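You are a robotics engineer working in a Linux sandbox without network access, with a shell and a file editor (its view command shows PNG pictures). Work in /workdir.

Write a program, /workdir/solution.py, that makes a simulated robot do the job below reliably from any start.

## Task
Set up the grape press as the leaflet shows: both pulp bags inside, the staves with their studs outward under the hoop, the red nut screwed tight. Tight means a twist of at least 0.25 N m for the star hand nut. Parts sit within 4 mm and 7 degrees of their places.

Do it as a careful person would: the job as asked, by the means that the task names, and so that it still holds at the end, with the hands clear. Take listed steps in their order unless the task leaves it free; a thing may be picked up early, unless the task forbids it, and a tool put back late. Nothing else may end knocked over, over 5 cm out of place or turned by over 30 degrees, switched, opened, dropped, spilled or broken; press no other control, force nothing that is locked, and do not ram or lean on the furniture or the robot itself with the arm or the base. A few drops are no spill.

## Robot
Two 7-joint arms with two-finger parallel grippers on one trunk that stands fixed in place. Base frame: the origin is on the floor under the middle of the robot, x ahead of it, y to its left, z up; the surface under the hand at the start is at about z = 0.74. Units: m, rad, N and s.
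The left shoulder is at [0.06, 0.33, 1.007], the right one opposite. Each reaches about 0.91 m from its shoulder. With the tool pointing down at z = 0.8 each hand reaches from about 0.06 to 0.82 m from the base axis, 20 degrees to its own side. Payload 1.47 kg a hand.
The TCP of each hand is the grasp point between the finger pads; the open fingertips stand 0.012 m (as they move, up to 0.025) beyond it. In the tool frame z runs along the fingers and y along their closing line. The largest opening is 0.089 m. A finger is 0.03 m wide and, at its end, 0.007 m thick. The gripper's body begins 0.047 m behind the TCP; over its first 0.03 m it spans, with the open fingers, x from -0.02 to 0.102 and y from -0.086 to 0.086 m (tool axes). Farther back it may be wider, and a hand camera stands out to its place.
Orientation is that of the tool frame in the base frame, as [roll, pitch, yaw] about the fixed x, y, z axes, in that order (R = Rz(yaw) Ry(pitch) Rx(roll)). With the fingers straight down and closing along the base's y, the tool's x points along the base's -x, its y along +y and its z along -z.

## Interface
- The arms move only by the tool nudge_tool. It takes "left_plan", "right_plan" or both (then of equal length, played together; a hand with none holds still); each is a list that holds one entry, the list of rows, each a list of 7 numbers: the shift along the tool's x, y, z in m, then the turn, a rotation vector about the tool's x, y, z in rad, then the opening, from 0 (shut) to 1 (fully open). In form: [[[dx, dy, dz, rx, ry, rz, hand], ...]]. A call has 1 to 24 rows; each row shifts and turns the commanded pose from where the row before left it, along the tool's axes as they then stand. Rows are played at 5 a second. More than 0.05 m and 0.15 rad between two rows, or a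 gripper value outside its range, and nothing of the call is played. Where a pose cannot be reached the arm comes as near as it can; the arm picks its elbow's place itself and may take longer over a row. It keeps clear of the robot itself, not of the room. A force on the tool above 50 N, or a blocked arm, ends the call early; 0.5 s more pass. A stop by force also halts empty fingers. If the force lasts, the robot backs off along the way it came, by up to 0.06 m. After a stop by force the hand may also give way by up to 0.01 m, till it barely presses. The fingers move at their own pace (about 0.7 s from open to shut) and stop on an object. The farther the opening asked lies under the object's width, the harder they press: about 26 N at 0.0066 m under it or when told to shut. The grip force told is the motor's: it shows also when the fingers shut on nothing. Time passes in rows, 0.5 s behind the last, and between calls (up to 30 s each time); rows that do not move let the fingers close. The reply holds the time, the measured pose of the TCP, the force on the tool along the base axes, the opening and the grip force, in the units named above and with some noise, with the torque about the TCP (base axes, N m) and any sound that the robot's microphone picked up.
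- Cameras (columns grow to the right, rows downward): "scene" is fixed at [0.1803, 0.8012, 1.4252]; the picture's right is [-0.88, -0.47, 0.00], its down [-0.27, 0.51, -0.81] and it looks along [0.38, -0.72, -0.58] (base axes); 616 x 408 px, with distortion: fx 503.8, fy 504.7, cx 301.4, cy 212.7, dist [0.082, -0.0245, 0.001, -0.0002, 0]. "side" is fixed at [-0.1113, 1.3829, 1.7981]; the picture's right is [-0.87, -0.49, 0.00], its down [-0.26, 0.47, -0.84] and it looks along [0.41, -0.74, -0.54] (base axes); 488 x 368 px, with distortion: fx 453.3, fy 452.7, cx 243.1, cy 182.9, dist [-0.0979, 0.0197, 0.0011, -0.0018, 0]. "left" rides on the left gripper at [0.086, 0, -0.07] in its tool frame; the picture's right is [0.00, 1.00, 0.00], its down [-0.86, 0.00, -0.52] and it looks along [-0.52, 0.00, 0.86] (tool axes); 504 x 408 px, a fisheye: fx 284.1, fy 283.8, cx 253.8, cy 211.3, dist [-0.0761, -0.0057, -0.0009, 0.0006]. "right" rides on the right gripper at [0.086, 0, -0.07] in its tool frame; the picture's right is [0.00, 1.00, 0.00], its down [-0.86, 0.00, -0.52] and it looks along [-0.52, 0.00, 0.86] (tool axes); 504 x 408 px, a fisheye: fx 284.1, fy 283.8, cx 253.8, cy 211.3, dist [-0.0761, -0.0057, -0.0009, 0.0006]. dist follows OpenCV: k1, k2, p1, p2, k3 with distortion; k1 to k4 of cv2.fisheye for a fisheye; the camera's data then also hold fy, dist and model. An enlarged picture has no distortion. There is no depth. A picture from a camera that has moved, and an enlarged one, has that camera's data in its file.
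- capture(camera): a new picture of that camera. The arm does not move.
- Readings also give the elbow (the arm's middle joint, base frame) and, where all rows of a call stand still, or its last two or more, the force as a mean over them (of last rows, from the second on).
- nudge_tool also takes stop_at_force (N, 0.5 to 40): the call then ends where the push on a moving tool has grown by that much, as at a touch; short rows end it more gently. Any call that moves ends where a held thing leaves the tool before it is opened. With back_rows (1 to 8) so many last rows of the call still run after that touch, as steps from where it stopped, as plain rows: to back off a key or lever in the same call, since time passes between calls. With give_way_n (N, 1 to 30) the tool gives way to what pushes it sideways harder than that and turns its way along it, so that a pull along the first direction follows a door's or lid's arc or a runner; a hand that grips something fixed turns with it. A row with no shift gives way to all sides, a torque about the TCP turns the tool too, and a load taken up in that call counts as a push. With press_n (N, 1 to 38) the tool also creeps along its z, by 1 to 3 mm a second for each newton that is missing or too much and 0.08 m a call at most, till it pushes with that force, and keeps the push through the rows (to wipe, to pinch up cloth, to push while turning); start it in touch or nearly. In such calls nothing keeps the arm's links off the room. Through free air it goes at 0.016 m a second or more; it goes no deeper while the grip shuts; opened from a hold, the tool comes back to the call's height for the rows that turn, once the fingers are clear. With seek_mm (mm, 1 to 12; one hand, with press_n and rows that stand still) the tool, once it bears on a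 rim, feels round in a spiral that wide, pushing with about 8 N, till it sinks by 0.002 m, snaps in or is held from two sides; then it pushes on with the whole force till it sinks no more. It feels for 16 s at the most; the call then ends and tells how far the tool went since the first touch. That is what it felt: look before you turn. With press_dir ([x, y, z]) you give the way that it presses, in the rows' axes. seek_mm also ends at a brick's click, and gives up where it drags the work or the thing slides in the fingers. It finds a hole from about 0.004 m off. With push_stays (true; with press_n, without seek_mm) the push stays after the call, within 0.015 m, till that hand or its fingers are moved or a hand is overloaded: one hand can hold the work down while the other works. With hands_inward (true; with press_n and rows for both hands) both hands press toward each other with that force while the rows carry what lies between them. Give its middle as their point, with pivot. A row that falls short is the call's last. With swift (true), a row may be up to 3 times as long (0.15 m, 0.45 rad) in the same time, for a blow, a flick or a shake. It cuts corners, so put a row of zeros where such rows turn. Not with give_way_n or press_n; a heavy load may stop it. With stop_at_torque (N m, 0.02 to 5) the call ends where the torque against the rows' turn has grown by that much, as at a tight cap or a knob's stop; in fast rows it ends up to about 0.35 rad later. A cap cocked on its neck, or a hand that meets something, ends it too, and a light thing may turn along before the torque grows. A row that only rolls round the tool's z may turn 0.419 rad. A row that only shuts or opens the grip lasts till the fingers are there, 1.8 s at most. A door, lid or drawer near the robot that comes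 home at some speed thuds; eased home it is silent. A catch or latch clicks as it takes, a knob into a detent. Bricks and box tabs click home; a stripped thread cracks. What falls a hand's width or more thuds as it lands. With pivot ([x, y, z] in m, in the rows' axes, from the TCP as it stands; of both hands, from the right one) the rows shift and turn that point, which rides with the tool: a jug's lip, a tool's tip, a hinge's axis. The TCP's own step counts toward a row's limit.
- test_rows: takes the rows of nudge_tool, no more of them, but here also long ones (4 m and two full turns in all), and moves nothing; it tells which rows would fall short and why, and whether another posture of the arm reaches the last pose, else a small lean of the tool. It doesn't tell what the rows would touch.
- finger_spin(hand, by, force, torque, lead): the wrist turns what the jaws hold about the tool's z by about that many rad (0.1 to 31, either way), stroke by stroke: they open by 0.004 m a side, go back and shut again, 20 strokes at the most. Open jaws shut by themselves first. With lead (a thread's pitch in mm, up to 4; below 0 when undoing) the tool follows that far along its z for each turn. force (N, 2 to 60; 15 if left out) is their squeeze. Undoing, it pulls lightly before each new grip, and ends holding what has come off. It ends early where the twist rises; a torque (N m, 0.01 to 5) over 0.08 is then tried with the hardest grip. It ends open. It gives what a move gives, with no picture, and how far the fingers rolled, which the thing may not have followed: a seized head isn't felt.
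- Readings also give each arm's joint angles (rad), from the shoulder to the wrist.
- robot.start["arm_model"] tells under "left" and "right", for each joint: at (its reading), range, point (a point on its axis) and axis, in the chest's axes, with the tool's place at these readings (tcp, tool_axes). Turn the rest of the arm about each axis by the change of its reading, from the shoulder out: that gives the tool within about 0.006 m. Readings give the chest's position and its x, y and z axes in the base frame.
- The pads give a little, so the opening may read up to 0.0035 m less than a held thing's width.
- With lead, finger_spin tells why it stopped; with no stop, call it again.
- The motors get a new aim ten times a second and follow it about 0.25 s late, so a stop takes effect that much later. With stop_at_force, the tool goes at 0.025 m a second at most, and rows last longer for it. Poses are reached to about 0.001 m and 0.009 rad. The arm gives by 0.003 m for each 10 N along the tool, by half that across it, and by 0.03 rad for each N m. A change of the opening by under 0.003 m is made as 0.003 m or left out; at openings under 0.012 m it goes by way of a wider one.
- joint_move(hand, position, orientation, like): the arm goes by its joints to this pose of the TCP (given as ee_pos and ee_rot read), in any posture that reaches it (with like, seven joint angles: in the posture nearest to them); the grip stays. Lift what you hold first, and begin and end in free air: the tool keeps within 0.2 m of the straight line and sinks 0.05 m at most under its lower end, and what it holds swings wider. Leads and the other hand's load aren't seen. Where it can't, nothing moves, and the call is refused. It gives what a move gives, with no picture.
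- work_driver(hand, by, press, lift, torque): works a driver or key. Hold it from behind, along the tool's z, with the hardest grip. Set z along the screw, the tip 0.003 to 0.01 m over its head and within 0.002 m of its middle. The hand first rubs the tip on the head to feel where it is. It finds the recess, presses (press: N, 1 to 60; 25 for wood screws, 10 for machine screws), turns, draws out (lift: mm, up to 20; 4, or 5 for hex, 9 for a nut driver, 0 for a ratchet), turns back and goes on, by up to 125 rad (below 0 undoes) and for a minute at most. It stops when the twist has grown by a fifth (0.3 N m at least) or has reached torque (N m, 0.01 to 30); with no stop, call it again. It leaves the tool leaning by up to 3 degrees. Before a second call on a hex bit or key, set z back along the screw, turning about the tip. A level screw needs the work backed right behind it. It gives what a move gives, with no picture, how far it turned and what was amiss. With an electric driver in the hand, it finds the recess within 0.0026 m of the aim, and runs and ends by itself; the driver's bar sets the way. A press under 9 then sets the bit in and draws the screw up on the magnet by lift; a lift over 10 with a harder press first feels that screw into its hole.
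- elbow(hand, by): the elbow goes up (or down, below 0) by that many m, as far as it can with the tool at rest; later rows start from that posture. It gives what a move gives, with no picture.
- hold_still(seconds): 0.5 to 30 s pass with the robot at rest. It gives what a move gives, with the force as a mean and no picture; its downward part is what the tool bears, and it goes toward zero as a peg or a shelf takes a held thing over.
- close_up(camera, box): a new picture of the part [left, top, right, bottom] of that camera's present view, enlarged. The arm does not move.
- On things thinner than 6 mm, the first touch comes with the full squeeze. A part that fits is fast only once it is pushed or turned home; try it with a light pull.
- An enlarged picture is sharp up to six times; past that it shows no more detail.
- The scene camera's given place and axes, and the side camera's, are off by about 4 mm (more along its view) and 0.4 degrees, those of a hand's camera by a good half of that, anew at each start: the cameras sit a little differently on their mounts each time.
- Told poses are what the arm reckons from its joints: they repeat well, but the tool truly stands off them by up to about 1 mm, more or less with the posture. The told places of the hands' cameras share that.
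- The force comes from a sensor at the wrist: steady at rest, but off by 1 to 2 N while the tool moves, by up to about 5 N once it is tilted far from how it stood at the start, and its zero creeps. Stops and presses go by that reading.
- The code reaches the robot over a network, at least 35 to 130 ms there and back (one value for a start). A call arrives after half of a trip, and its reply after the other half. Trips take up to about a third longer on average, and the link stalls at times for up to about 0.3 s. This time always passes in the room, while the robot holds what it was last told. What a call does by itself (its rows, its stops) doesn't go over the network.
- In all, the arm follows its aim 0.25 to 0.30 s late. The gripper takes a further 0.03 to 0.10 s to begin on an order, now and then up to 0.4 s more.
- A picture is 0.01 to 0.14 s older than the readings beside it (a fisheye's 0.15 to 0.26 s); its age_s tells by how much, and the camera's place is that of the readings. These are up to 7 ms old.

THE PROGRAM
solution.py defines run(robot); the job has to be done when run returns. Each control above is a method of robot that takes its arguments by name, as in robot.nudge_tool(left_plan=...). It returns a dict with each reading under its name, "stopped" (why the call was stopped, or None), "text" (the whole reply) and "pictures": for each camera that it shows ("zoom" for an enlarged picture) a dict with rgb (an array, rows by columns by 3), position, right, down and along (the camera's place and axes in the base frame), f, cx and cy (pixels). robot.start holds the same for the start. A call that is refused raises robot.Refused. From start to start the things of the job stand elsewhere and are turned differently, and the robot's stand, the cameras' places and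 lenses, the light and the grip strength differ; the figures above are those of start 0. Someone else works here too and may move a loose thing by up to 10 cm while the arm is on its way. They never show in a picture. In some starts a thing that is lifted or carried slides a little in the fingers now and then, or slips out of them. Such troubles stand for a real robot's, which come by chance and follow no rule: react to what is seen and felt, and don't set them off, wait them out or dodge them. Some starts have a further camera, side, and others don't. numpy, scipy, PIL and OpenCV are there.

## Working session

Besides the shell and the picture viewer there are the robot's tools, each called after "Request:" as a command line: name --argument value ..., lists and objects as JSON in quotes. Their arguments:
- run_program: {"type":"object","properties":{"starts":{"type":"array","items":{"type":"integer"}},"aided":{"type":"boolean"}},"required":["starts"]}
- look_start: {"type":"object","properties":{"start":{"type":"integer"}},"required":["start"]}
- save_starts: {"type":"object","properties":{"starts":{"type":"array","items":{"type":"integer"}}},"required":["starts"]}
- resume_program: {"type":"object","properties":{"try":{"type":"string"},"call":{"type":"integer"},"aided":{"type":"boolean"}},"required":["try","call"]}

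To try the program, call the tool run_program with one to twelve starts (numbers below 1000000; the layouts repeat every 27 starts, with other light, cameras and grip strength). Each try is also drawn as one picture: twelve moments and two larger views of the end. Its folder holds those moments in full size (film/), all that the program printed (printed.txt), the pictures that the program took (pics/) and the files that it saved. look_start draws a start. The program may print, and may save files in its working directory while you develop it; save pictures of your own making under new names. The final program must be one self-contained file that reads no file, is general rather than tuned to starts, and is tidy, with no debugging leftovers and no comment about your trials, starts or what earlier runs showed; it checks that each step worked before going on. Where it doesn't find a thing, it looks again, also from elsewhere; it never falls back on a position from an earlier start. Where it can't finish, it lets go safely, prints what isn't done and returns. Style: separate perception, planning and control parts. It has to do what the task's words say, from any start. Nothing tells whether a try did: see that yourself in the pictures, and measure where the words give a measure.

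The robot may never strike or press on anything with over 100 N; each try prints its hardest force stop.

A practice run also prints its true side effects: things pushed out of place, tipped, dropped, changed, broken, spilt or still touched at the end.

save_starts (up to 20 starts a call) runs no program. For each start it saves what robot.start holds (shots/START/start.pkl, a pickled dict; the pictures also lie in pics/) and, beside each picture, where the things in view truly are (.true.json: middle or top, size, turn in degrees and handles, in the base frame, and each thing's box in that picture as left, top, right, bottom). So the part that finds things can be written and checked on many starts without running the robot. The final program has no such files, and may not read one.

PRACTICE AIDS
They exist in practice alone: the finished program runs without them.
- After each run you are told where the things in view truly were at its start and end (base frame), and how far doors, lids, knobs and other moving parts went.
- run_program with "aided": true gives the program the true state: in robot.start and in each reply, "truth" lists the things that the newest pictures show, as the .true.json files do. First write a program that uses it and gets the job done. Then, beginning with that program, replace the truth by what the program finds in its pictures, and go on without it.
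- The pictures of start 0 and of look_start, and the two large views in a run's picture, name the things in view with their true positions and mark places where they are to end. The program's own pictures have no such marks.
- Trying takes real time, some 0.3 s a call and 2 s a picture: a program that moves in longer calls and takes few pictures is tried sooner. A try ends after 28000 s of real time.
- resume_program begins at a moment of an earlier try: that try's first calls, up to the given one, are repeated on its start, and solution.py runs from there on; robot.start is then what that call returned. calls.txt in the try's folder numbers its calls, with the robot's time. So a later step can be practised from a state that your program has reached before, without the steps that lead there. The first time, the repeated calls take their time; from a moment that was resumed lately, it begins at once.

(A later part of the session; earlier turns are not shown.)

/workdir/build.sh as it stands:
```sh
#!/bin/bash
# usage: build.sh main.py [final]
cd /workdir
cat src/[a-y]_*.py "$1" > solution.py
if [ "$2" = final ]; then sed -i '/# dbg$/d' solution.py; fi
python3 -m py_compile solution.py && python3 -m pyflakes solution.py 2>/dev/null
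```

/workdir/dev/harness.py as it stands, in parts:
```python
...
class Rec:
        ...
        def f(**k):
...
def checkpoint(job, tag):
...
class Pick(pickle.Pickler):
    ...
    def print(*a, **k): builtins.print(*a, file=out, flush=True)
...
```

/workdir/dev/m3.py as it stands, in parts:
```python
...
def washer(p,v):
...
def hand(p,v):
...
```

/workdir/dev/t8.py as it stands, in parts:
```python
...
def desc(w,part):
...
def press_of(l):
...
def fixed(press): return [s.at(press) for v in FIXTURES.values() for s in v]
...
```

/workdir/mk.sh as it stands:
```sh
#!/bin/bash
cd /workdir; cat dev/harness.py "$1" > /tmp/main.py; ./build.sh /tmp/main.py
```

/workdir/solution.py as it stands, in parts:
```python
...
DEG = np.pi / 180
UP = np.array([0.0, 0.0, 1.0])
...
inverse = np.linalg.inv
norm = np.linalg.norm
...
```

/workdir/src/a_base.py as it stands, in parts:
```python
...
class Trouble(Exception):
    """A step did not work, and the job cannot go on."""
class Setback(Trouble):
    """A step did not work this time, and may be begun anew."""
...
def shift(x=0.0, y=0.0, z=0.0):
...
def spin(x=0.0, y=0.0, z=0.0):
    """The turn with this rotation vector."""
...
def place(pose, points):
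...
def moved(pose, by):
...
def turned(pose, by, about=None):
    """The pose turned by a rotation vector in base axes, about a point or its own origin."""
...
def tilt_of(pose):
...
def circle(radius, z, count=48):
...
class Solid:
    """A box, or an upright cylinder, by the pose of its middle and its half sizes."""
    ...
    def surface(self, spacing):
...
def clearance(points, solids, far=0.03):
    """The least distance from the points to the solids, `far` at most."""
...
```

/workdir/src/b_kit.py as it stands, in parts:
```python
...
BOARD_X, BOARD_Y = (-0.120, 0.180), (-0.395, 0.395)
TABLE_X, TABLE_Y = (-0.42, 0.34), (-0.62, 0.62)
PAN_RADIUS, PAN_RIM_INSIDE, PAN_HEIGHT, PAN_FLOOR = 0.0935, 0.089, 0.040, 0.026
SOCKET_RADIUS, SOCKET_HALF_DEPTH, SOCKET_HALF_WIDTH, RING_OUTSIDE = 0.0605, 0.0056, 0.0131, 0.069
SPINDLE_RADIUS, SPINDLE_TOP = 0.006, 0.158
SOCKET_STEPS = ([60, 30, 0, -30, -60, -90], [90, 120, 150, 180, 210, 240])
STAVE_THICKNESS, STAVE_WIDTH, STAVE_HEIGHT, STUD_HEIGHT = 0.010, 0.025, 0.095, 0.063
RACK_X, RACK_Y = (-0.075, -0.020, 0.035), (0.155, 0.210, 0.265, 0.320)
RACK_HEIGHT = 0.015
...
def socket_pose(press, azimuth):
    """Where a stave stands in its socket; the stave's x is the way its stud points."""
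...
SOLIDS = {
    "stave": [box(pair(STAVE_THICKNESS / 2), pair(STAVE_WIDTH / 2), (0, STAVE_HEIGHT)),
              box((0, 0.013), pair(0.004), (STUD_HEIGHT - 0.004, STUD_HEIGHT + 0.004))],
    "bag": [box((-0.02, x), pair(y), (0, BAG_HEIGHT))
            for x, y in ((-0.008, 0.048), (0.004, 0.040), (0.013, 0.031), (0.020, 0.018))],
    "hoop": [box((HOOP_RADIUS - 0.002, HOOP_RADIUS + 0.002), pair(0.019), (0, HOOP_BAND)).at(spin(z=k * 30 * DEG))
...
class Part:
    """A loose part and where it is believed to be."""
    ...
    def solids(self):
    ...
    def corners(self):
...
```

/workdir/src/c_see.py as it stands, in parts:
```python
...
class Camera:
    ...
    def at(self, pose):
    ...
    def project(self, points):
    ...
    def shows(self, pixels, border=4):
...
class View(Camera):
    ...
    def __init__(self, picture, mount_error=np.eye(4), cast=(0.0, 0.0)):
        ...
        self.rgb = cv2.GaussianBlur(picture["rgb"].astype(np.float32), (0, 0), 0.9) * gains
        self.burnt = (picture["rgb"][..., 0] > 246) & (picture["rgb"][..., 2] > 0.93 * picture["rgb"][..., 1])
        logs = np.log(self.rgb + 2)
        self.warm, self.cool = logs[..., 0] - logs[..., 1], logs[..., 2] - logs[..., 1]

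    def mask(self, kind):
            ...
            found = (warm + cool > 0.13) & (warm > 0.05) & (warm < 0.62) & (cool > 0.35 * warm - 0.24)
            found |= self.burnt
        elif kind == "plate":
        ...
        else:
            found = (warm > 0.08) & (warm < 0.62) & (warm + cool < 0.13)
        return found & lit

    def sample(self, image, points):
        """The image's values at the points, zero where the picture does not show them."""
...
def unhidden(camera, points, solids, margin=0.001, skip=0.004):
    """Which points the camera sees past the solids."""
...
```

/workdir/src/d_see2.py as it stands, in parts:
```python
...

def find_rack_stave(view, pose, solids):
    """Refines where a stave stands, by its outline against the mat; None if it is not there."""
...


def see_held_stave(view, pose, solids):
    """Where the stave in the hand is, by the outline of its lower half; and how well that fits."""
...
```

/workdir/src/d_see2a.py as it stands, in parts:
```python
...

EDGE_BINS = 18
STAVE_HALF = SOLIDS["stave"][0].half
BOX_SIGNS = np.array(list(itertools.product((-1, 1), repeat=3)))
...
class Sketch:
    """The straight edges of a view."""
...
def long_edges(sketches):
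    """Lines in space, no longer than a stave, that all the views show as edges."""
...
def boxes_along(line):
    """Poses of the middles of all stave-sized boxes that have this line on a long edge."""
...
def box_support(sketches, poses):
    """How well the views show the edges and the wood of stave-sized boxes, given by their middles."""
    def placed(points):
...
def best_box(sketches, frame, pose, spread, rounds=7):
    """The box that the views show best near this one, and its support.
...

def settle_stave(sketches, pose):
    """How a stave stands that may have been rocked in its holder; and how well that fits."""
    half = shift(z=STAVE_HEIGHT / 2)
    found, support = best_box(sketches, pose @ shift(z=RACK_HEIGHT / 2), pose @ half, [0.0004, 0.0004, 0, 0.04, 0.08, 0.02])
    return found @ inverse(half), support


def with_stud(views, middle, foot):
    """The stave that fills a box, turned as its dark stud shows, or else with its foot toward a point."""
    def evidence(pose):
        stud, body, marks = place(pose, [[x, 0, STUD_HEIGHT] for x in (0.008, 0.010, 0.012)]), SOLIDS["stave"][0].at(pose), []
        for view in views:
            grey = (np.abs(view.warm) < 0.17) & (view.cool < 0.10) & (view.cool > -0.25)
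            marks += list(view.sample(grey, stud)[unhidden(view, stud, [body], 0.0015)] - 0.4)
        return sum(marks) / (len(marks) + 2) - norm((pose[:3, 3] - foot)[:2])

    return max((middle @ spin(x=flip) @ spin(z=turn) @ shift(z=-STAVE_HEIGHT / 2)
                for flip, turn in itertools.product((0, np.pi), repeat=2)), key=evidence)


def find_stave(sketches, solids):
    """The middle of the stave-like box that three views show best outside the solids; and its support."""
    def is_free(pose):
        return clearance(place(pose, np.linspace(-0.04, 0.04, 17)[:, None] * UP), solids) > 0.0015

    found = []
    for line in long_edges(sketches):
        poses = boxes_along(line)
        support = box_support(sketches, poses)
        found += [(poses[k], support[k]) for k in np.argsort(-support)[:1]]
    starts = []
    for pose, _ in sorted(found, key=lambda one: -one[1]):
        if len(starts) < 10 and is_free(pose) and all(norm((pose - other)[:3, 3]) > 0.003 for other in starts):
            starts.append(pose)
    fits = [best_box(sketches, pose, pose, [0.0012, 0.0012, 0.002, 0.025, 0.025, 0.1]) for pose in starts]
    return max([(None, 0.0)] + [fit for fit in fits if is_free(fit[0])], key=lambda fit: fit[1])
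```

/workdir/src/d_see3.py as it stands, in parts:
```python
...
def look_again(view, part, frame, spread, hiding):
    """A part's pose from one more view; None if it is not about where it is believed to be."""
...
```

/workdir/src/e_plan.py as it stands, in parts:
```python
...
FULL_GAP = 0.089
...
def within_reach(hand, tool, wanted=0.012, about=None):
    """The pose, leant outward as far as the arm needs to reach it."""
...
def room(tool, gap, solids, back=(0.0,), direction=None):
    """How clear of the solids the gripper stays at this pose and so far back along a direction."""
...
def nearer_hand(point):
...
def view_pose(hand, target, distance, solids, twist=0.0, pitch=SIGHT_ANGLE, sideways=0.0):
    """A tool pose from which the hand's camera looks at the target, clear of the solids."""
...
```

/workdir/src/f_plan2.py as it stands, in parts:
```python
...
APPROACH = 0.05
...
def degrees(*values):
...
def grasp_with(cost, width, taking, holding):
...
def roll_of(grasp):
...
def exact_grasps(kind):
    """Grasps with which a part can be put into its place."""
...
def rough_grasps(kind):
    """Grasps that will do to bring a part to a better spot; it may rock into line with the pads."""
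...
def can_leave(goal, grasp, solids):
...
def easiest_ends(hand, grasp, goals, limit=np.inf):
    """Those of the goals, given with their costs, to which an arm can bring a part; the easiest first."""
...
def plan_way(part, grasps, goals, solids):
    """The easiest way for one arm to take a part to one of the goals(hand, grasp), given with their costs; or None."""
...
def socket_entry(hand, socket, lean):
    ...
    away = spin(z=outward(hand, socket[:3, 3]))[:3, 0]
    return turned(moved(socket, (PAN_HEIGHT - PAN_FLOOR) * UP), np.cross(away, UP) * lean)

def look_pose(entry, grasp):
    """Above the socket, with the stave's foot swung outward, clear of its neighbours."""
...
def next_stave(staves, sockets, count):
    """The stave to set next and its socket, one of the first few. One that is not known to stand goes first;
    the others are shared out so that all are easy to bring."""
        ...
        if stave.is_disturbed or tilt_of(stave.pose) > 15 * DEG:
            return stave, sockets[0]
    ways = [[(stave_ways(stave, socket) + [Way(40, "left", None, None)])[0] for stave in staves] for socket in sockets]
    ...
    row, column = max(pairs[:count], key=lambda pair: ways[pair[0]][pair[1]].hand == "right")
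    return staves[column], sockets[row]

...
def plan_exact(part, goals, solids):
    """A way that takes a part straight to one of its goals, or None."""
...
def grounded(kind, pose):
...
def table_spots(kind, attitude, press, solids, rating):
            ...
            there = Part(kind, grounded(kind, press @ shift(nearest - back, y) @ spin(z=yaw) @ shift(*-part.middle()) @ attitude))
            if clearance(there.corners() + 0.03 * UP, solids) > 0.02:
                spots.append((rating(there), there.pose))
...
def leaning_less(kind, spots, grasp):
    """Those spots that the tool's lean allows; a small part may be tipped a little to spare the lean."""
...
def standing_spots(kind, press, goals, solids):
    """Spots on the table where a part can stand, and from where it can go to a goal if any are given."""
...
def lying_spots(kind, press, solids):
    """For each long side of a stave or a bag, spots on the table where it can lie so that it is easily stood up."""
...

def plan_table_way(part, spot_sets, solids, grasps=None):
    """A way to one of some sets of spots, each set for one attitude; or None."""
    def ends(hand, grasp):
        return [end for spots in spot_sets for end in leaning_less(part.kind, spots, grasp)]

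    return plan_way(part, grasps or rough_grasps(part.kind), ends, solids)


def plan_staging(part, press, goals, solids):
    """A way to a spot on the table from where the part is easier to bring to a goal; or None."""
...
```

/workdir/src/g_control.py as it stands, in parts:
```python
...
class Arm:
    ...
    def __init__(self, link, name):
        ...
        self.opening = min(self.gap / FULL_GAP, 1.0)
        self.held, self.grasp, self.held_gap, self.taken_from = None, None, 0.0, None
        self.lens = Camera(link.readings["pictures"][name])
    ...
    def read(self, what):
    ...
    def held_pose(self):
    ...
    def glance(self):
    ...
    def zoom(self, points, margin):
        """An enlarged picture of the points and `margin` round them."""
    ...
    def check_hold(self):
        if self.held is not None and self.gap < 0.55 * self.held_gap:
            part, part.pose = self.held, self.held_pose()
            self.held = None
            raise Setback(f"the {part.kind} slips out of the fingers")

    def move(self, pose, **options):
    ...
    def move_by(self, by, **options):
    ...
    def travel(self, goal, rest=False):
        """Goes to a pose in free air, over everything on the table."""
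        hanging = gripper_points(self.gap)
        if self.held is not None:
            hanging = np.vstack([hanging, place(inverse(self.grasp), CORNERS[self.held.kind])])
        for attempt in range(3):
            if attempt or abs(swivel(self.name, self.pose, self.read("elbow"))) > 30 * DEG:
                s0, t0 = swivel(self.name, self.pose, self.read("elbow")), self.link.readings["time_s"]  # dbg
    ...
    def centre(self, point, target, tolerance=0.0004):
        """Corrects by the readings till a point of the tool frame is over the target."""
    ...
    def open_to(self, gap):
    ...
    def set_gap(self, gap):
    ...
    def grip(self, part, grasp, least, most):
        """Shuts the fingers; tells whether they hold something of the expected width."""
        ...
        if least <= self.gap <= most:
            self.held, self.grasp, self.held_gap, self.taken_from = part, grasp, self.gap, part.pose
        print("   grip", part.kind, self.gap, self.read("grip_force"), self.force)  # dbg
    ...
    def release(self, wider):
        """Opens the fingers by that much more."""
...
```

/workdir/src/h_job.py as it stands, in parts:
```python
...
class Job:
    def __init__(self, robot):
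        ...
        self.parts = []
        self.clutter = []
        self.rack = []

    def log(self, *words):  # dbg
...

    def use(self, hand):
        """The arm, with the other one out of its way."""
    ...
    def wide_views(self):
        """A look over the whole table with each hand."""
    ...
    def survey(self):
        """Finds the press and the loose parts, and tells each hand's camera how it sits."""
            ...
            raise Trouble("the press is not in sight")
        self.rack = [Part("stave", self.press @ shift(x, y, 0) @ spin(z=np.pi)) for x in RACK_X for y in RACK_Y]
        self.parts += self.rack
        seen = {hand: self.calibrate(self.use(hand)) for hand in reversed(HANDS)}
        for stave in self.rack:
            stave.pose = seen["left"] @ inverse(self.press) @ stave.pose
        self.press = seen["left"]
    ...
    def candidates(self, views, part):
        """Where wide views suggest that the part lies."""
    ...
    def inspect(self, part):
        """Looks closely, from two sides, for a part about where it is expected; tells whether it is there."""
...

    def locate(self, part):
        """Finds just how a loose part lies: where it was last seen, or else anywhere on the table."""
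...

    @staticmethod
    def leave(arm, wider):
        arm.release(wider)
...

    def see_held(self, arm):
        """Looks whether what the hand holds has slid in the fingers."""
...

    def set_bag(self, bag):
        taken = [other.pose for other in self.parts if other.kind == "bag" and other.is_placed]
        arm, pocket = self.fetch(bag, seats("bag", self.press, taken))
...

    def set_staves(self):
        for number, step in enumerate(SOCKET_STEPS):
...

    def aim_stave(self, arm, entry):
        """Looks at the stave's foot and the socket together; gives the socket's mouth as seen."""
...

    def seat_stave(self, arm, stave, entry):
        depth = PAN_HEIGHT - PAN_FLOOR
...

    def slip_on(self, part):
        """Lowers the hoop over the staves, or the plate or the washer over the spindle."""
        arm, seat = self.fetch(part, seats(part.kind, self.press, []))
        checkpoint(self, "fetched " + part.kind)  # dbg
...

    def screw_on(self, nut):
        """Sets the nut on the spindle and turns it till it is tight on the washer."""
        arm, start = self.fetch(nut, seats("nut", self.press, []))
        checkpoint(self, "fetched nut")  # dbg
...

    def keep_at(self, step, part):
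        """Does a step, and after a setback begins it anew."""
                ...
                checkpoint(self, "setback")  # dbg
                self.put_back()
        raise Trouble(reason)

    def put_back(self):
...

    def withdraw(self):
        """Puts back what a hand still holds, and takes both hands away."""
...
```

View /workdir/v/a.png

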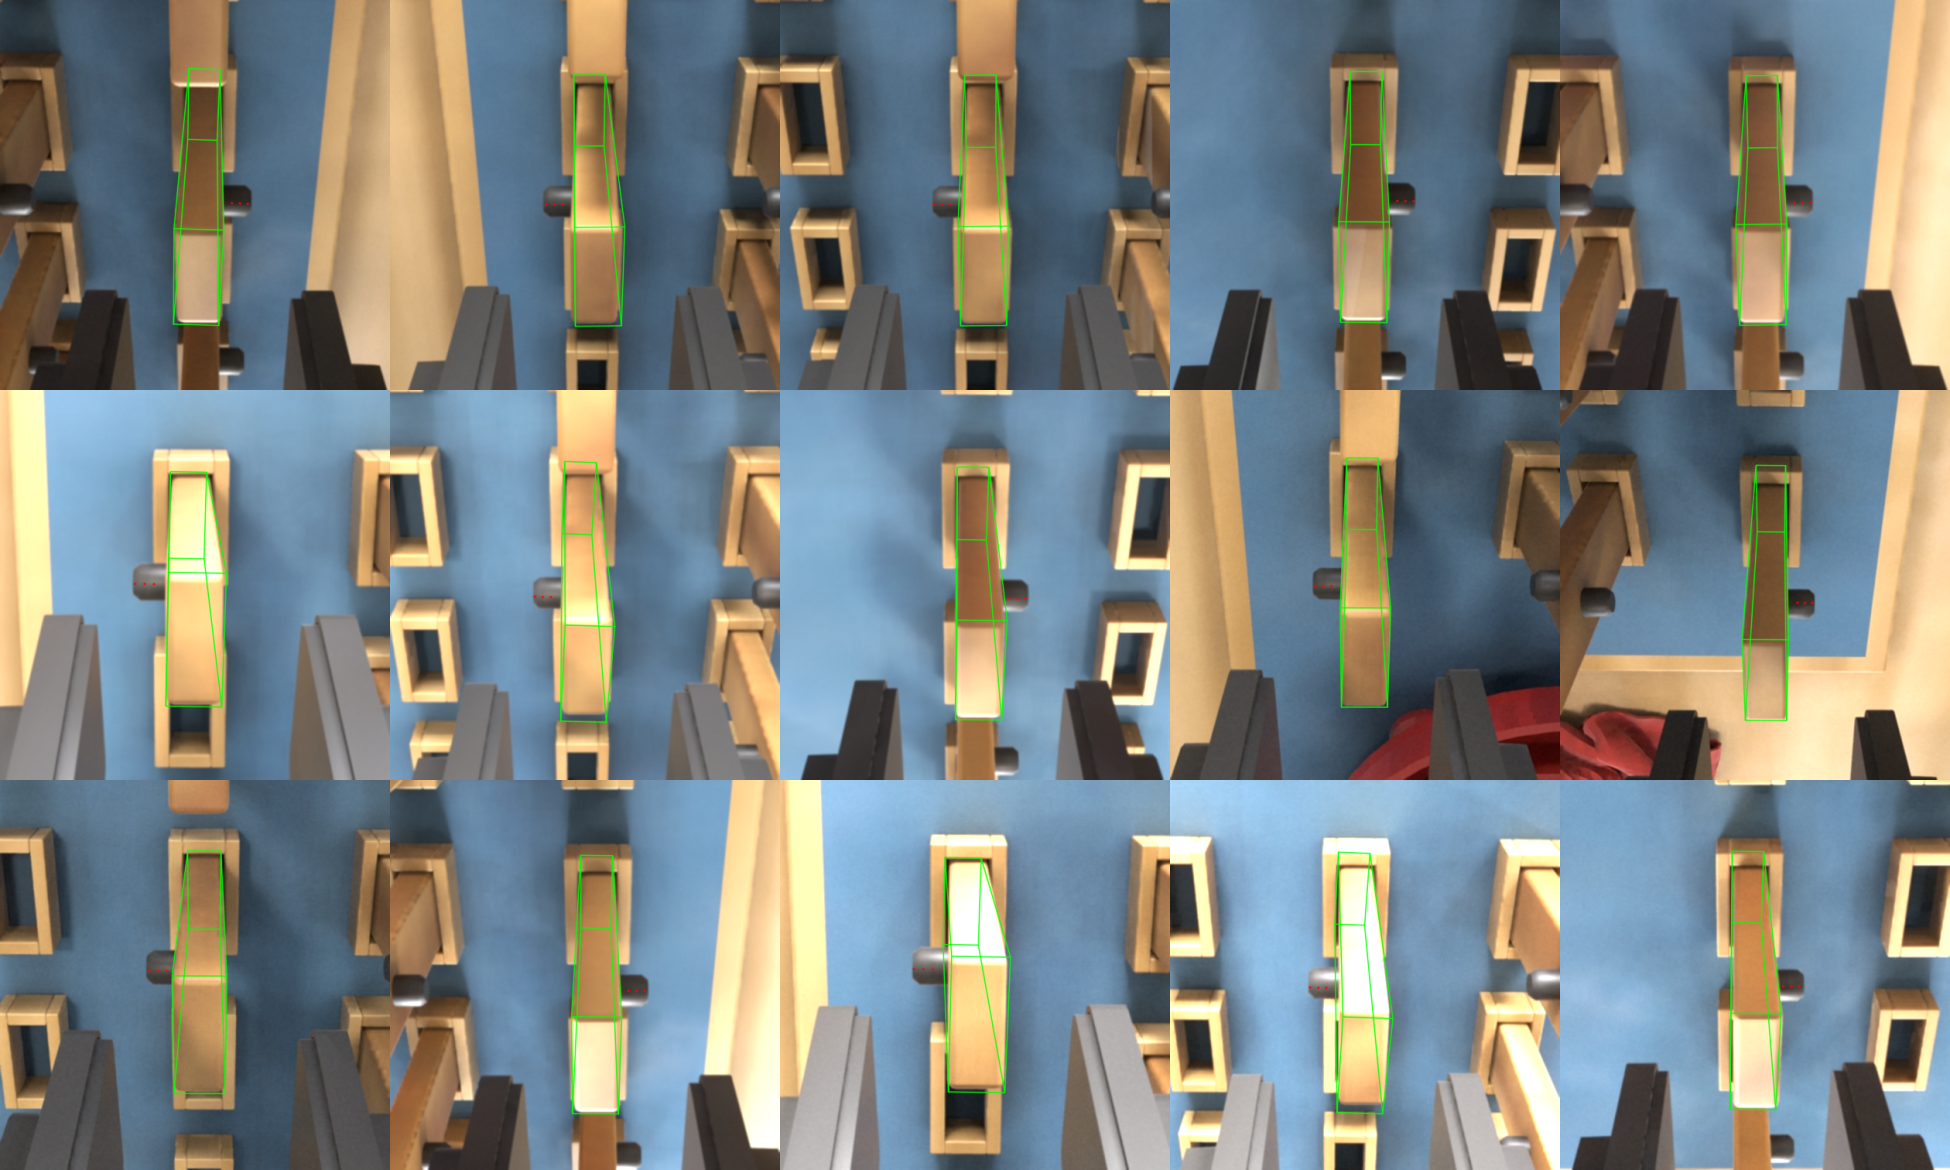

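```bash
cd /workdir && python3 - <<'E'
def sub(f,a,b,n=1):
    s=open(f).read(); assert s.count(a)>=1,(f,a); open(f,'w').write(s.replace(a,b) if n==0 else s.replace(a,b,n))
def cut(f,a,b,new=''):
    s=open(f).read(); i=s.index(a); j=s.index(b,i) if b else len(s); open(f,'w').write(s[:i]+new+s[j:])
sub('src/c_see.py','''        self.burnt = (picture["rgb"][..., 0] > 246) & (picture["rgb"][..., 2] > 0.93 * picture["rgb"][..., 1])
''','''        self.burnt = picture["rgb"][..., 0] > 246
        self.bluish = picture["rgb"][..., 2] > 0.93 * picture["rgb"][..., 1]
''')
sub('src/c_see.py','found |= self.burnt','found |= self.burnt & self.bluish')
sub('src/c_see.py','found = (warm > 0.08) & (warm < 0.62) & (warm + cool < 0.13)','found = (warm > 0.08) & (warm < 0.62) & (warm + cool < 0.13) | self.burnt')
cut('src/d_see2.py','def find_rack_stave','def see_held_stave')
cut('src/d_see2a.py','def settle_stave',None,'''def settle_stave(sketches, pose):
    """How a stave stands that may have been rocked about its foot; None if it is not there."""
    half, foot = shift(z=STAVE_HEIGHT / 2), pose @ shift(z=RACK_HEIGHT / 2)
    found, support = best_box(sketches, foot, pose @ half, [0.0005, 0.0005, 0.0002, 0.02, 0.02, 0.02])
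    if support < 0.7:
        rocked = [best_box(sketches, foot, turned(pose @ half, foot[:3, :2] @ rock, foot[:3, 3]), [0.0007, 0.0007, 0.0003, 0.04, 0.04, 0.03])
                  for rock in ((0.1, 0), (-0.1, 0), (0, 0.12), (0, -0.12))]
        found, support = max([(found, support)] + rocked, key=lambda fit: fit[1])
    found = found @ inverse(half)
    print("   settle", (place(inverse(pose), place(found, STAVE_HEIGHT * UP)) * 1000).round(1)[:2], round(support, 2))  # dbg
    if support < LEAST_SUPPORT:
        return None
    return pose if norm(place(found, STAVE_HEIGHT * UP) - place(pose, STAVE_HEIGHT * UP)) < 0.0035 else found


def with_stud(views, middle, likely, ground):
    """The stave that fills a box, turned as its dark stud shows and has room; else as is most like a likely pose."""
    def evidence(pose):
        stud, body, marks = place(pose, [[x, 0, STUD_HEIGHT] for x in (0.008, 0.010, 0.012)]), SOLIDS["stave"][0].at(pose), []
        for view in views:
            grey = (np.abs(view.warm) < 0.17) & (view.cool < 0.10) & (view.cool > -0.25) & ~view.burnt
            marks += list(view.sample(grey, stud)[unhidden(view, stud, [body], 0.0015)] - 0.4)
        return (sum(marks) / (len(marks) + 2) + 100 * min(clearance(stud, ground) + 0.002, 0)
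                - norm((pose - likely)[:3, 3]) + 0.01 * pose[:3, 0] @ likely[:3, 0])

    poses = [middle @ spin(x=flip) @ spin(z=turn) @ shift(z=-STAVE_HEIGHT / 2) for flip, turn in itertools.product((0, np.pi), repeat=2)]
    print("   stud", [round(evidence(pose), 2) for pose in poses])  # dbg
    return max(poses, key=evidence)


def find_stave(sketches, bodies, rests):
    """The middle of the stave-like box that three views show best, outside some bodies and lying on
    something that it can rest on; None if they show none."""
    def can_lie(pose, play):
        axis, skin = place(pose, np.linspace(-0.04, 0.04, 17)[:, None] * UP), Solid(pose, STAVE_HALF).surface(0.006)
        return clearance(axis, bodies) > STAVE_HALF[0] - play and clearance(skin, rests) < play

    found = []
    for line in long_edges(sketches):
        poses = boxes_along(line)
        support = box_support(sketches, poses)
        found.append((poses[support.argmax()], support.max()))
    starts = []
    for pose, _ in sorted(found, key=lambda one: -one[1]):
        if len(starts) < 10 and all(norm((pose - other)[:3, 3]) > 0.003 for other in starts) and can_lie(pose, 0.005):
            starts.append(pose)
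    fits = [best_box(sketches, pose, pose, [0.0012, 0.0012, 0.002, 0.025, 0.025, 0.1]) for pose in starts]
    print("   boxes", len(found), [(round(s, 2), (p[:3, 3] * 1000).round().tolist(), can_lie(p, 0.0028)) for p, s in sorted(fits, key=lambda f: -f[1])[:4]])  # dbg
    return max([(None, LEAST_SUPPORT)] + [fit for fit in fits if can_lie(fit[0], 0.0028)], key=lambda fit: fit[1])[0]

''')
sub('src/d_see2a.py','EDGE_BINS = 18\n','EDGE_BINS, LEAST_SUPPORT = 18, 0.5\n')
sub('src/f_plan2.py','''            if clearance(there.corners() + 0.03 * UP, solids) > 0.02:''','''            if clearance(np.vstack([s.surface(0.015) for s in there.solids()]) + 0.03 * UP, solids) > 0.02:''')
sub('src/f_plan2.py','''def plan_table_way(part, spot_sets, solids, grasps=None):
    """A way to one of some sets of spots, each set for one attitude; or None."""
    def ends(hand, grasp):
        return [end for spots in spot_sets for end in leaning_less(part.kind, spots, grasp)]

    return plan_way(part, grasps or rough_grasps(part.kind), ends, solids)
''','''def ends_on_table(kind, spot_sets):
    """The goals(hand, grasp) that some sets of spots offer, each set for one attitude."""
    return lambda hand, grasp: [end for spots in spot_sets for end in leaning_less(kind, spots, grasp)]
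''')
cut('src/f_plan2.py','def plan_staging',None,'''def plan_standing(part, press, goals, solids):
    """A way to stand a part on the table where it is easier to bring to a goal; or None."""
    grasps = rough_grasps(part.kind) + (exact_grasps("stave") if part.kind == "stave" else [])
    return plan_way(part, grasps, ends_on_table(part.kind, [standing_spots(part.kind, press, goals, solids)]), solids)


def plan_lying(part, press, solids):
    """A way to lay a stave or a bag on the table where it is easier to stand up; or None."""
    if part.kind in ("stave", "bag"):
        return plan_way(part, rough_grasps(part.kind), ends_on_table(part.kind, lying_spots(part.kind, press, solids)), solids)
    return None


def plan_staging(part, press, goals, solids):
    return plan_standing(part, press, goals, solids) or plan_lying(part, press, solids)


def plan_leaving(part, hand, grasp, press, solids):
    """A free spot on the table for a part that is in the hand; or None."""
    ends = easiest_ends(hand, grasp, ends_on_table(part.kind, [standing_spots(part.kind, press, [], solids)])(hand, grasp))
    return next((goal for _, goal in ends if can_leave(goal, grasp, solids)), None)


def search_points(point, press):
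    """Where to look for something that fell at a point: there first, then farther and farther round."""
    points = [point] + [point + way for radius, count in ((0.11, 6), (0.22, 12)) for way in circle(radius, 0, count)]
    on_table = [at for at in place(inverse(press), points) if TABLE_X[0] < at[0] < BOARD_X[1] + 0.05 and abs(at[1]) < TABLE_Y[1]]
    return [place(press, [x, y, 0.025]) for x, y, _ in on_table]
''')
# control
sub('src/g_control.py','''            part, part.pose = self.held, self.held_pose()
            self.held = None
            raise Setback(f"the {part.kind} slips out of the fingers")''','''            raise Setback(f"the {self.let_go().kind} slips out of the fingers")

    def let_go(self):
        """Notes that the part in the hand is free from here on, and gives it."""
        part, part.pose, part.is_disturbed = self.held, self.held_pose(), True
        self.held = None
        return part''')
sub('src/g_control.py','''        if self.held is not None:
            self.held.pose = self.held_pose()
        self.held = None
        self.set_gap''','''        self.let_go()
        self.set_gap''')
sub('src/g_control.py','self.held, self.grasp, self.held_gap, self.taken_from = None, None, 0.0, None','self.held, self.grasp, self.held_gap = None, None, 0.0')
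sub('src/g_control.py','self.held, self.grasp, self.held_gap, self.taken_from = part, grasp, self.gap, part.pose','self.held, self.grasp, self.held_gap = part, grasp, self.gap')
J='src/h_job.py'
sub(J,'''        self.clutter = []
        self.rack = []
''','''        self.clutter = []
        self.filled = set()  # the sockets that hold a stave, by their azimuths
''')
sub(J,'''    def use(self, hand):''','''    def loose(self, kind):
        return [part for part in self.parts if part.kind == kind and not part.is_placed]

    def use(self, hand):''')
sub(J,'''        self.rack = [Part("stave", self.press @ shift(x, y, 0) @ spin(z=np.pi)) for x in RACK_X for y in RACK_Y]
        self.parts += self.rack
''','''        self.parts += [Part("stave", self.press @ shift(x, y, 0) @ spin(z=np.pi)) for x in RACK_X for y in RACK_Y]
''')
sub(J,'for stave in self.rack:\n            stave.pose = seen','for stave in self.loose("stave"):\n            stave.pose = seen')
cut(J,'    def locate(self, part):','    def see_held(self, arm):','''    def inspect_staves(self, stave, point, radius):
        """Looks from three sides at the staves round a point; tells whether the one that is sought is there."""
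        arm, sketches = self.use(nearer_hand(point)), []
        arm.open_to(FULL_GAP)
        stands = [view_pose(arm.name, point, 0.27, self.solids(), 0, *how) for how in degrees((15, -17), (43, 0), (15, 17))]
        for stand in min(stands, stands[::-1], key=lambda order: norm((order[0] - arm.aim)[:3, 3])):
            arm.travel(stand, rest=True)
            sketches.append(Sketch(arm.zoom(point[None], radius)))
        views = [sketch.view for sketch in sketches]
        for other in self.loose("stave"):
            if other is not stave and not other.is_disturbed and all(v.shows(v.project(other.corners())).all() for v in views):
                pose = settle_stave(sketches, other.pose)
                other.pose, other.is_disturbed = (other.pose, True) if pose is None else (pose, False)
        unknown = [stave] + [other for other in self.loose("stave") if other.is_disturbed]
        bodies = self.solids(*unknown, "pan", "holders")
        middle = find_stave(sketches, bodies, self.solids(*unknown))
        if middle is not None:
            stave.pose, stave.is_disturbed = with_stud(views, middle, stave.pose, bodies), False
            self.log("found stave", stave.middle().round(4), "tilt", round(tilt_of(stave.pose) / DEG), "stud", stave.pose[:3, 0].round(2))  # dbg
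            report(self, stave)  # dbg
        return middle is not None

    def locate_stave(self, stave):
        """Finds a stave that has fallen or been moved."""
        expected = stave.middle()
        for point in search_points(expected, self.press):
            if self.inspect_staves(stave, point, 0.11):
                if norm(stave.middle() - expected) < 0.01 or self.inspect_staves(stave, stave.middle(), 0.085):
                    return
        raise Trouble("a stave is not to be found")

    def locate(self, part):
        """Finds just how a loose part lies: where it was last seen, or else anywhere on the table."""
        if part.kind == "stave":
            if part.is_disturbed or tilt_of(part.pose) > 15 * DEG:
                self.locate_stave(part)
            return
        if part.pose[2, 3] > 0 and (self.inspect(part) or self.inspect(part)):
            return
        for part.pose in self.candidates(self.wide_views(), part)[:3]:
            if self.inspect(part):
                return
        raise Trouble(f"the {part.kind} is not to be found")

    # --------------------------------------------------------------- taking and leaving

    def fetch(self, part, goals):
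        """Takes up a part so that it can go to one of the goals, by way of a handier spot if need be.
        Gives the arm and its goal."""
        for _ in range(12):
            self.locate(part)
            for stave in self.loose("stave"):
                if stave.is_disturbed:
                    self.locate(stave)
            way = plan_exact(part, goals, self.solids(part))
            if way is None:
                self.restage(part, goals)
            elif self.take(part, way):
                return self.arms[way.hand], self.arms[way.hand].bias @ way.goal
        raise Trouble(f"the {part.kind} does not stay in the fingers")

    def restage(self, part, goals):
        """Moves a part that cannot go straight to a goal to the free table; or a stave that is in the way of that."""
        way = plan_staging(part, self.press, goals, self.solids(part))
        if way is None:
            part = self.obstacle(part, goals)
            way = part and plan_staging(part, self.press, [], self.solids(part))
        if way is None:
            raise Trouble("a part lies where no hand can take it")
        if self.take(part, way):
            self.put_down(self.arms[way.hand], way.goal)

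    def obstacle(self, part, goals):
        """A loose stave that keeps the hands from a part, or None."""
        near = sorted((s for s in self.loose("stave") if s is not part), key=lambda s: clearance(s.corners(), part.solids(), 1))
        for count in (1, 2, 4, 7):
            way = plan_staging(part, self.press, goals, self.solids(part, *near[:count]))
            if way is not None:
                return min(near[:count], key=lambda s: room(part.pose @ way.grasp.taking, way.grasp.gap, s.solids(), (0, 0.02, APPROACH)))
        return None

    def is_there(self, arm, part, tolerance):
        """Looks whether a part stands where it is believed to."""
        pose = look_again(arm.zoom(part.corners(), 0.015), part, shift(*part.middle()), [0.003, 0.003, 0, 0, 0, 0.03],
                          self.solids(part, "table", "board", "pan") + arm.solids())
        return pose is not None and norm(Part(part.kind, pose).middle() - part.middle()) < tolerance

    def is_as_believed(self, arm, stave):
        """Looks whether a standing stave stands as it is believed to, and notes how it does."""
        sketch, believed = Sketch(arm.zoom(stave.corners(), 0.015)), stave.pose
        pose = settle_stave([sketch], believed)
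        if pose is believed:
            stave.pose = with_stud([sketch.view], pose @ shift(z=STAVE_HEIGHT / 2), pose, [])
        else:
            stave.is_disturbed = True
        return np.allclose(stave.pose, believed) and not stave.is_disturbed

    def take(self, part, way):
        """Grips a part and lifts it; tells whether that worked."""
        arm, grasp = self.use(way.hand), way.grasp
        tool = part.pose @ grasp.taking
        self.log("take", part.kind, way.hand, "cost", round(way.cost, 1), "w", grasp.width, round(grasp.gap, 3), "roll", round(roll_of(grasp) / DEG), "lean", [round(np.arccos(-t[2, 2]) / DEG) for t in (tool, way.goal @ grasp.holding)], "to", way.goal[:3, 3].round(3), round(tilt_of(way.goal) / DEG))  # dbg
        arm.open_to(grasp.gap)
        before = within_reach(arm.name, tool @ shift(z=-APPROACH), 0.004)
        arm.travel(before, rest=True)
        if part.kind != "stave" and not self.is_there(arm, part, 0.004):
            return False
        if part.kind == "stave" and grasp.holding[2, 2] < -0.8 and not self.is_as_believed(arm, part):
            part.missed_from.append(tool)
            return False
        arm.move(tool, stop_at_force=5)
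        if norm((arm.pose - tool)[:3, 3]) < 0.004:
            holding, play = grasp.holding.copy(), min(0.008, 0.4 * grasp.width)
            holding[:3, 3] += holding[:3, :3] @ ((inverse(tool) @ arm.pose)[:3, 3] * (1, 0, 1))
            if arm.grip(part, holding, grasp.width - play, grasp.width + play + 0.03 * np.sin(roll_of(grasp))):
                arm.move(within_reach(arm.name, moved(arm.aim, 0.03 * UP), 0.004))
                return True
            arm.set_gap(grasp.gap)
        self.log("  missed", ((arm.pose - tool)[:3, 3] * 1000).round(1))  # dbg
        part.is_disturbed = True
        part.missed_from.append(tool)
        arm.move(before)
        return False

    def put_down(self, arm, spot):
        """Sets what the hand holds on the table."""
        arm.travel(within_reach(arm.name, moved(spot, 0.015 * UP) @ arm.grasp, 0.004), rest=True)
        arm.move(moved(spot, -0.012 * UP) @ arm.grasp, step=0.002, stop_at_force=2.5)
        self.log("put down", place(inverse(spot), arm.held_pose()[:3, 3]).round(4), arm.force)  # dbg
        self.leave(arm, 0.02)

    @staticmethod
    def leave(arm, wider):
        arm.release(wider)
        arm.move(within_reach(arm.name, arm.aim @ shift(z=-APPROACH), 0.004))

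''')
sub(J,'''    def set_bag(self, bag):
        taken =''','''    def set_bag(self):
        bag = self.loose("bag")[0]
        taken =''')
cut(J,'    def set_staves(self):','    def aim_stave(self','''    def set_stave(self):
        """Sets one more stave, in the leaflet's order."""
        steps = [[azimuth for azimuth in step if azimuth not in self.filled] for step in SOCKET_STEPS]
        waiting = [socket_pose(self.press, azimuth) for step in steps for azimuth in step]
        stave, number = next_stave(self.loose("stave"), waiting, len(steps[0] or steps[1]))
        self.log("stave for", (steps[0] + steps[1])[number])  # dbg
        arm, entry = self.fetch(stave, [waiting[number]])
        self.seat_stave(arm, inverse(arm.bias) @ entry)
        stave.is_placed = True
        self.filled.add((steps[0] + steps[1])[number])
        checkpoint(self, f"stave {len(self.filled)}")  # dbg

''')
sub('src/f_plan2.py','return stave, sockets[0]','return stave, 0')
sub('src/f_plan2.py','return staves[column], sockets[row]','return staves[column], row')
sub('src/f_plan2.py','"""The stave to set next and its socket, one of the first few. One','"""The stave to set next and the number of its socket, one of the first few. One')
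cut(J,'    def seat_stave(self','    @staticmethod\n    def wiggle','''    def seat_stave(self, arm, entry):
        """Sets the stave in the hand into the socket with this mouth."""
        def sunk():
            return mouth[2, 3] - arm.held_pose()[2, 3]

        for attempt in range(4):
            look = within_reach(arm.name, look_pose(entry, arm.grasp), 0.004)
            if attempt:
                arm.play([moved(arm.aim, 0.012 * UP), look], rest=True)
            else:
                arm.travel(look, rest=True)
            mouth = self.aim_stave(arm, entry)
            arm.play([moved(mouth, 0.011 * UP) @ arm.grasp, mouth @ shift(z=0.007) @ arm.grasp], rest=True)
            arm.centre(inverse(arm.grasp)[:3, 3], place(mouth, 0.007 * UP))
            arm.move_by(-0.012 * mouth[:3, 2], step=0.001, stop_at_force=3)
            self.log("probe", (place(inverse(mouth), arm.held_pose()[:3, 3]) * 1000).round(1), arm.force)  # dbg
            rim = sunk()
            if rim < 0.003:
                arm.zoom(place(arm.held_pose(), [[0, 0, 0]]), 0.02)  # dbg
                self.wiggle(arm, 0.003)
                self.log("wiggle", (place(inverse(mouth), arm.held_pose()[:3, 3]) * 1000).round(1), arm.force)  # dbg
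            if sunk() >= min(rim + 0.003, 0.003):
                arm.move_by((sunk() - SOCKET_DEPTH - 0.004) * mouth[:3, 2], step=0.002, stop_at_force=4)
                self.log("home", (place(inverse(mouth), arm.held_pose()[:3, 3]) * 1000).round(1), arm.force)  # dbg
                if sunk() >= min(rim + 0.009, 0.006):
                    arm.release(0.008)
                    arm.move_by(0.025 * UP)
                    return
            arm.grasp = shift(z=np.clip(-rim - 0.001, 0, 0.008)) @ arm.grasp
        raise Setback("a stave does not go into its socket")

''')
sub('src/b_kit.py','SPINDLE_RADIUS, SPINDLE_TOP =','SOCKET_DEPTH = PAN_HEIGHT - PAN_FLOOR\nSPINDLE_RADIUS, SPINDLE_TOP =')
sub('src/f_plan2.py','(PAN_HEIGHT - PAN_FLOOR) * UP','SOCKET_DEPTH * UP')
sub(J,'''    def slip_on(self, part):
        """Lowers the hoop over the staves, or the plate or the washer over the spindle."""
''','''    def slip_on(self, kind):
        """Lowers the hoop over the staves, or the plate or the washer over the spindle."""
        part, = self.loose(kind)
''')
sub(J,'''    def screw_on(self, nut):
        """Sets the nut on the spindle and turns it till it is tight on the washer."""
''','''    def screw_on(self):
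        """Sets the nut on the spindle and turns it till it is tight on the washer."""
        nut, = self.loose("nut")
''')
cut(J,'    def keep_at(self','    def withdraw(self','''    def set_all(self, kind):
        """Sets all parts of a kind; after a setback the part in question is begun anew."""
        step = {"bag": self.set_bag, "stave": self.set_stave, "nut": self.screw_on}.get(kind, lambda: self.slip_on(kind))
        setbacks = 0
        while self.loose(kind):
            try:
                self.put_away()
                step()
                setbacks = 0
            except Setback as setback:
                self.log("SETBACK", setback)  # dbg
                checkpoint(self, "setback")  # dbg
                setbacks += 1
                if setbacks > 6:
                    raise

    def put_away(self):
        """Sets what a hand holds on the free table."""
        for arm in self.arms.values():
            if arm.held is not None:
                grasp = grasp_with(0, arm.gap, arm.grasp, arm.grasp)
                spot = plan_leaving(arm.held, arm.name, grasp, self.press, self.solids(arm.held))
                if spot is None:
                    raise Trouble(f"there is no room to put the {arm.held.kind} down")
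                self.put_down(arm, spot)

''')
sub(J,'        self.put_back()\n        for arm','        self.put_away()\n        for arm')
E
cat > dev/m_all.py <<'E'
def main(robot):
    job = Job(robot)
    finish(job, robot, True)
E
cat >> dev/harness.py <<'E'
def truths(job):
    t = job.link.readings.get('truth') or []
    return t if isinstance(t, list) else t['things']
def report(job, part):
    T = [t for t in truths(job) if part.kind in t['name']]
    if T:
        c = part.middle() + (0.004 * part.pose[:3, 0] if part.kind == 'stave' else 0)
        t = min(T, key=lambda t: norm(c - t['centre'])); print('   TRUTH err', ((c - t['centre']) * 1000).round(1), 'tilt', t.get('tilt'), 'yaw', t.get('yaw'))
def finish(job, robot, survey=False, kinds=("bag", "stave", "hoop", "plate", "washer", "nut")):
    try:
        if survey: job.survey(); checkpoint(job, 'survey')
        for kind in kinds: job.set_all(kind); checkpoint(job, kind)
    except (Trouble, robot.Refused) as e:
        print(traceback.format_exc()); checkpoint(job, 'trouble')
        for a in job.arms.values(): a.glance()
        robot.capture(camera='scene'); print('TROUBLE', repr(e)); return
    job.withdraw(); print('ALL DONE', kinds)
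E
./mk.sh dev/m_all.py; cat > dev/t19.py <<'E'
from t8 import *
for l in (0,7,16):
    press=press_of(l); staves=[Part('stave',press@shift(x,y,0)@spin(z=np.pi)) for x in RACK_X for y in RACK_Y]; filled=[]; placed=[]; r=[]; t=time.time()
    for k in range(12):
        steps=[[a for a in s if a not in filled] for s in SOCKET_STEPS]; W=[socket_pose(press,a) for s in steps for a in s]
        s,n=next_stave(staves,W,len(steps[0] or steps[1])); staves.remove(s)
        w=plan_exact(s,[W[n]],fixed(press)+[x for q in staves+placed for x in q.solids()]); a=(steps[0]+steps[1])[n]; filled.append(a); s.pose=W[n]; placed.append(s)
        r.append(f"{a}:{w.hand[0]}{w.cost:.1f}/{w.grasp.gap*1000:.0f}" if w else f'{a}:NONE')
    print(l,round(time.time()-t),*r)
press=press_of(7); rack=[Part('stave',press@shift(x,y,0)@spin(z=np.pi)) for x in RACK_X for y in RACK_Y][:5]; S=fixed(press)+[x for q in rack for x in q.solids()]
for nm,att in (('faceup',spin(y=-np.pi/2)),('studdown',spin(y=83*DEG)),('edge',spin(x=np.pi/2)),('upsidedown',spin(x=np.pi))):
  for yaw in (0,90,180):
    s=Part('stave',moved(grounded('stave',press@shift(.06,.3)@spin(z=yaw*DEG)@att),.015*UP)); r=[]; t=time.time()
    for k in range(4):
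        w=plan_exact(s,[socket_pose(press,0)],S)
        if w: r.append('E '+desc(w,s)); break
        w=plan_staging(s,press,[socket_pose(press,0)],S); r.append('S '+desc(w,s)+(f' tilt{tilt_of(w.goal)/DEG:.0f}' if w else ''))
        if not w: break
        s.pose=w.goal
    print(nm,yaw,round(time.time()-t),' | '.join(r))
E
cd dev; python3 t19.py
```

```text
0 5 -30:r0.8/27 60:l0.2/27 30:l0.2/27 0:l0.5/27 -60:l0.7/27 -90:l0.2/27 90:l0.2/27 120:l0.3/27 150:l0.5/27 180:l0.2/27 210:l0.1/27 240:l0.1/27
7 5 60:l0.2/27 30:l0.6/27 0:l1.2/27 -30:l6.3/27 -60:l0.7/27 -90:l0.2/27 90:l0.2/27 120:l0.3/27 150:l0.5/27 180:l0.3/27 210:l0.2/27 240:l0.1/27
16 4 60:l0.1/27 30:l0.2/27 0:l0.4/27 -30:l0.4/27 -60:l0.3/27 -90:l0.2/27 90:l0.1/27 120:l0.2/27 150:l0.4/27 180:l0.4/27 210:l0.2/27 240:l0.2/27
faceup 0 3 S left c0.8 w0.025 lean15 roll0 sl0.049->lean15 sl0.209 tw-6 tilt90 | S right c8.9 w0.025 lean45 roll0 sl0.097->lean45 sl0.041 tw95 tilt0 | E left c1.1 w0.010 lean8 roll0 sl0.295->lean8 sl0.011 tw-66
faceup 90 6 S NONE
faceup 180 2 S left c1.6 w0.025 lean8 roll0 sl0.054->lean7 sl0.262 tw114 tilt90 | S left c8.7 w0.025 lean45 roll0 sl0.309->lean45 sl0.305 tw103 tilt0 | E left c1.0 w0.010 lean8 roll0 sl0.323->lean8 sl0.011 tw-66
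studdown 0 2 S left c1.5 w0.025 lean7 roll0 sl0.055->lean0 sl0.276 tw114 tilt90 | S left c8.4 w0.025 lean45 roll0 sl0.310->lean45 sl0.196 tw-70 tilt0 | E left c1.0 w0.010 lean8 roll0 sl0.323->lean8 sl0.011 tw-66
studdown 90 1 S left c8.0 w0.025 lean38 roll0 sl0.036->lean45 sl0.296 tw80 tilt0 | E left c1.0 w0.010 lean8 roll0 sl0.323->lean8 sl0.011 tw-66
studdown 180 3 S left c0.9 w0.025 lean15 roll0 sl0.063->lean8 sl0.258 tw-7 tilt90 | S right c8.4 w0.025 lean45 roll0 sl0.098->lean45 sl0.215 tw8 tilt0 | E left c1.0 w0.010 lean8 roll0 sl0.323->lean8 sl0.011 tw-66
edge 0 7 S left c2.6 w0.010 lean15 roll0 sl0.059->lean15 sl0.325 tw-36 tilt90 | S right c10.5 w0.010 lean45 roll0 sl0.011->lean45 sl0.041 tw95 tilt0 | E left c1.0 w0.010 lean8 roll0 sl0.323->lean8 sl0.011 tw-66
edge 90 2 S left c1.9 w0.010 lean0 roll0 sl0.037->lean0 sl0.267 tw-128 tilt90 | S right c8.9 w0.010 lean45 roll0 sl0.222->lean45 sl0.041 tw95 tilt0 | E left c1.0 w0.010 lean8 roll0 sl0.323->lean8 sl0.011 tw-66
edge 180 1 S left c9.7 w0.010 lean45 roll0 sl0.026->lean45 sl0.304 tw-78 tilt0 | E left c1.1 w0.010 lean8 roll0 sl0.296->lean8 sl0.011 tw-66
upsidedown 0 5 S left c8.7 w0.010 lean45 roll0 sl0.039->lean45 sl0.164 tw115 tilt90 | S left c9.1 w0.010 lean45 roll0 sl0.310->lean45 sl0.198 tw-71 tilt0 | E left c1.2 w0.010 lean8 roll0 sl0.275->lean8 sl0.011 tw-66
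upsidedown 90 5 S left c8.7 w0.025 lean45 roll0 sl0.038->lean45 sl0.165 tw115 tilt90 | S left c8.4 w0.025 lean45 roll0 sl0.310->lean45 sl0.196 tw-70 tilt0 | E left c1.0 w0.010 lean8 roll0 sl0.323->lean8 sl0.011 tw-66
upsidedown 180 5 S left c8.7 w0.010 lean45 roll0 sl0.039->lean45 sl0.164 tw115 tilt90 | S left c9.1 w0.010 lean45 roll0 sl0.310->lean45 sl0.198 tw-71 tilt0 | E left c1.2 w0.010 lean8 roll0 sl0.275->lean8 sl0.011 tw-66
```

```bash
cd /workdir && cat > dev/m_f.py <<'E'
def one_stave(job):
    n = len(job.filled)
    for _ in range(5):
        try:
            job.put_away(); job.set_stave(); return
        except Setback as e: job.log('SETBACK', e)
def main(robot):
    job = Job(robot); job.survey(); rng = np.random.default_rng(int(job.arms['left'].lens.focal[0] * 100) + 1); checkpoint(job, 'survey')
    try:
        for k, h in enumerate((0.15, 0.05, 0.10)):
            stave = job.loose('stave')[rng.integers(len(job.loose('stave')))]
            try:
                arm, entry = job.fetch(stave, [socket_pose(job.press, 90)])
                arm.move(within_reach(arm.name, moved(arm.aim, (*rng.uniform(-0.005, 0.005, 2), h - 0.03)), 0.004)); arm.release(0.02)
            except Setback as e: job.log('SETBACK', e)
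            checkpoint(job, 'dropped'); one_stave(job)
    except (Trouble, robot.Refused) as e:
        print(traceback.format_exc()); checkpoint(job, 'trouble'); robot.capture(camera='scene'); print('TROUBLE', repr(e)); return
    print('DONE')
E
./mk.sh dev/m_f.py
```

```text
(no output)
```

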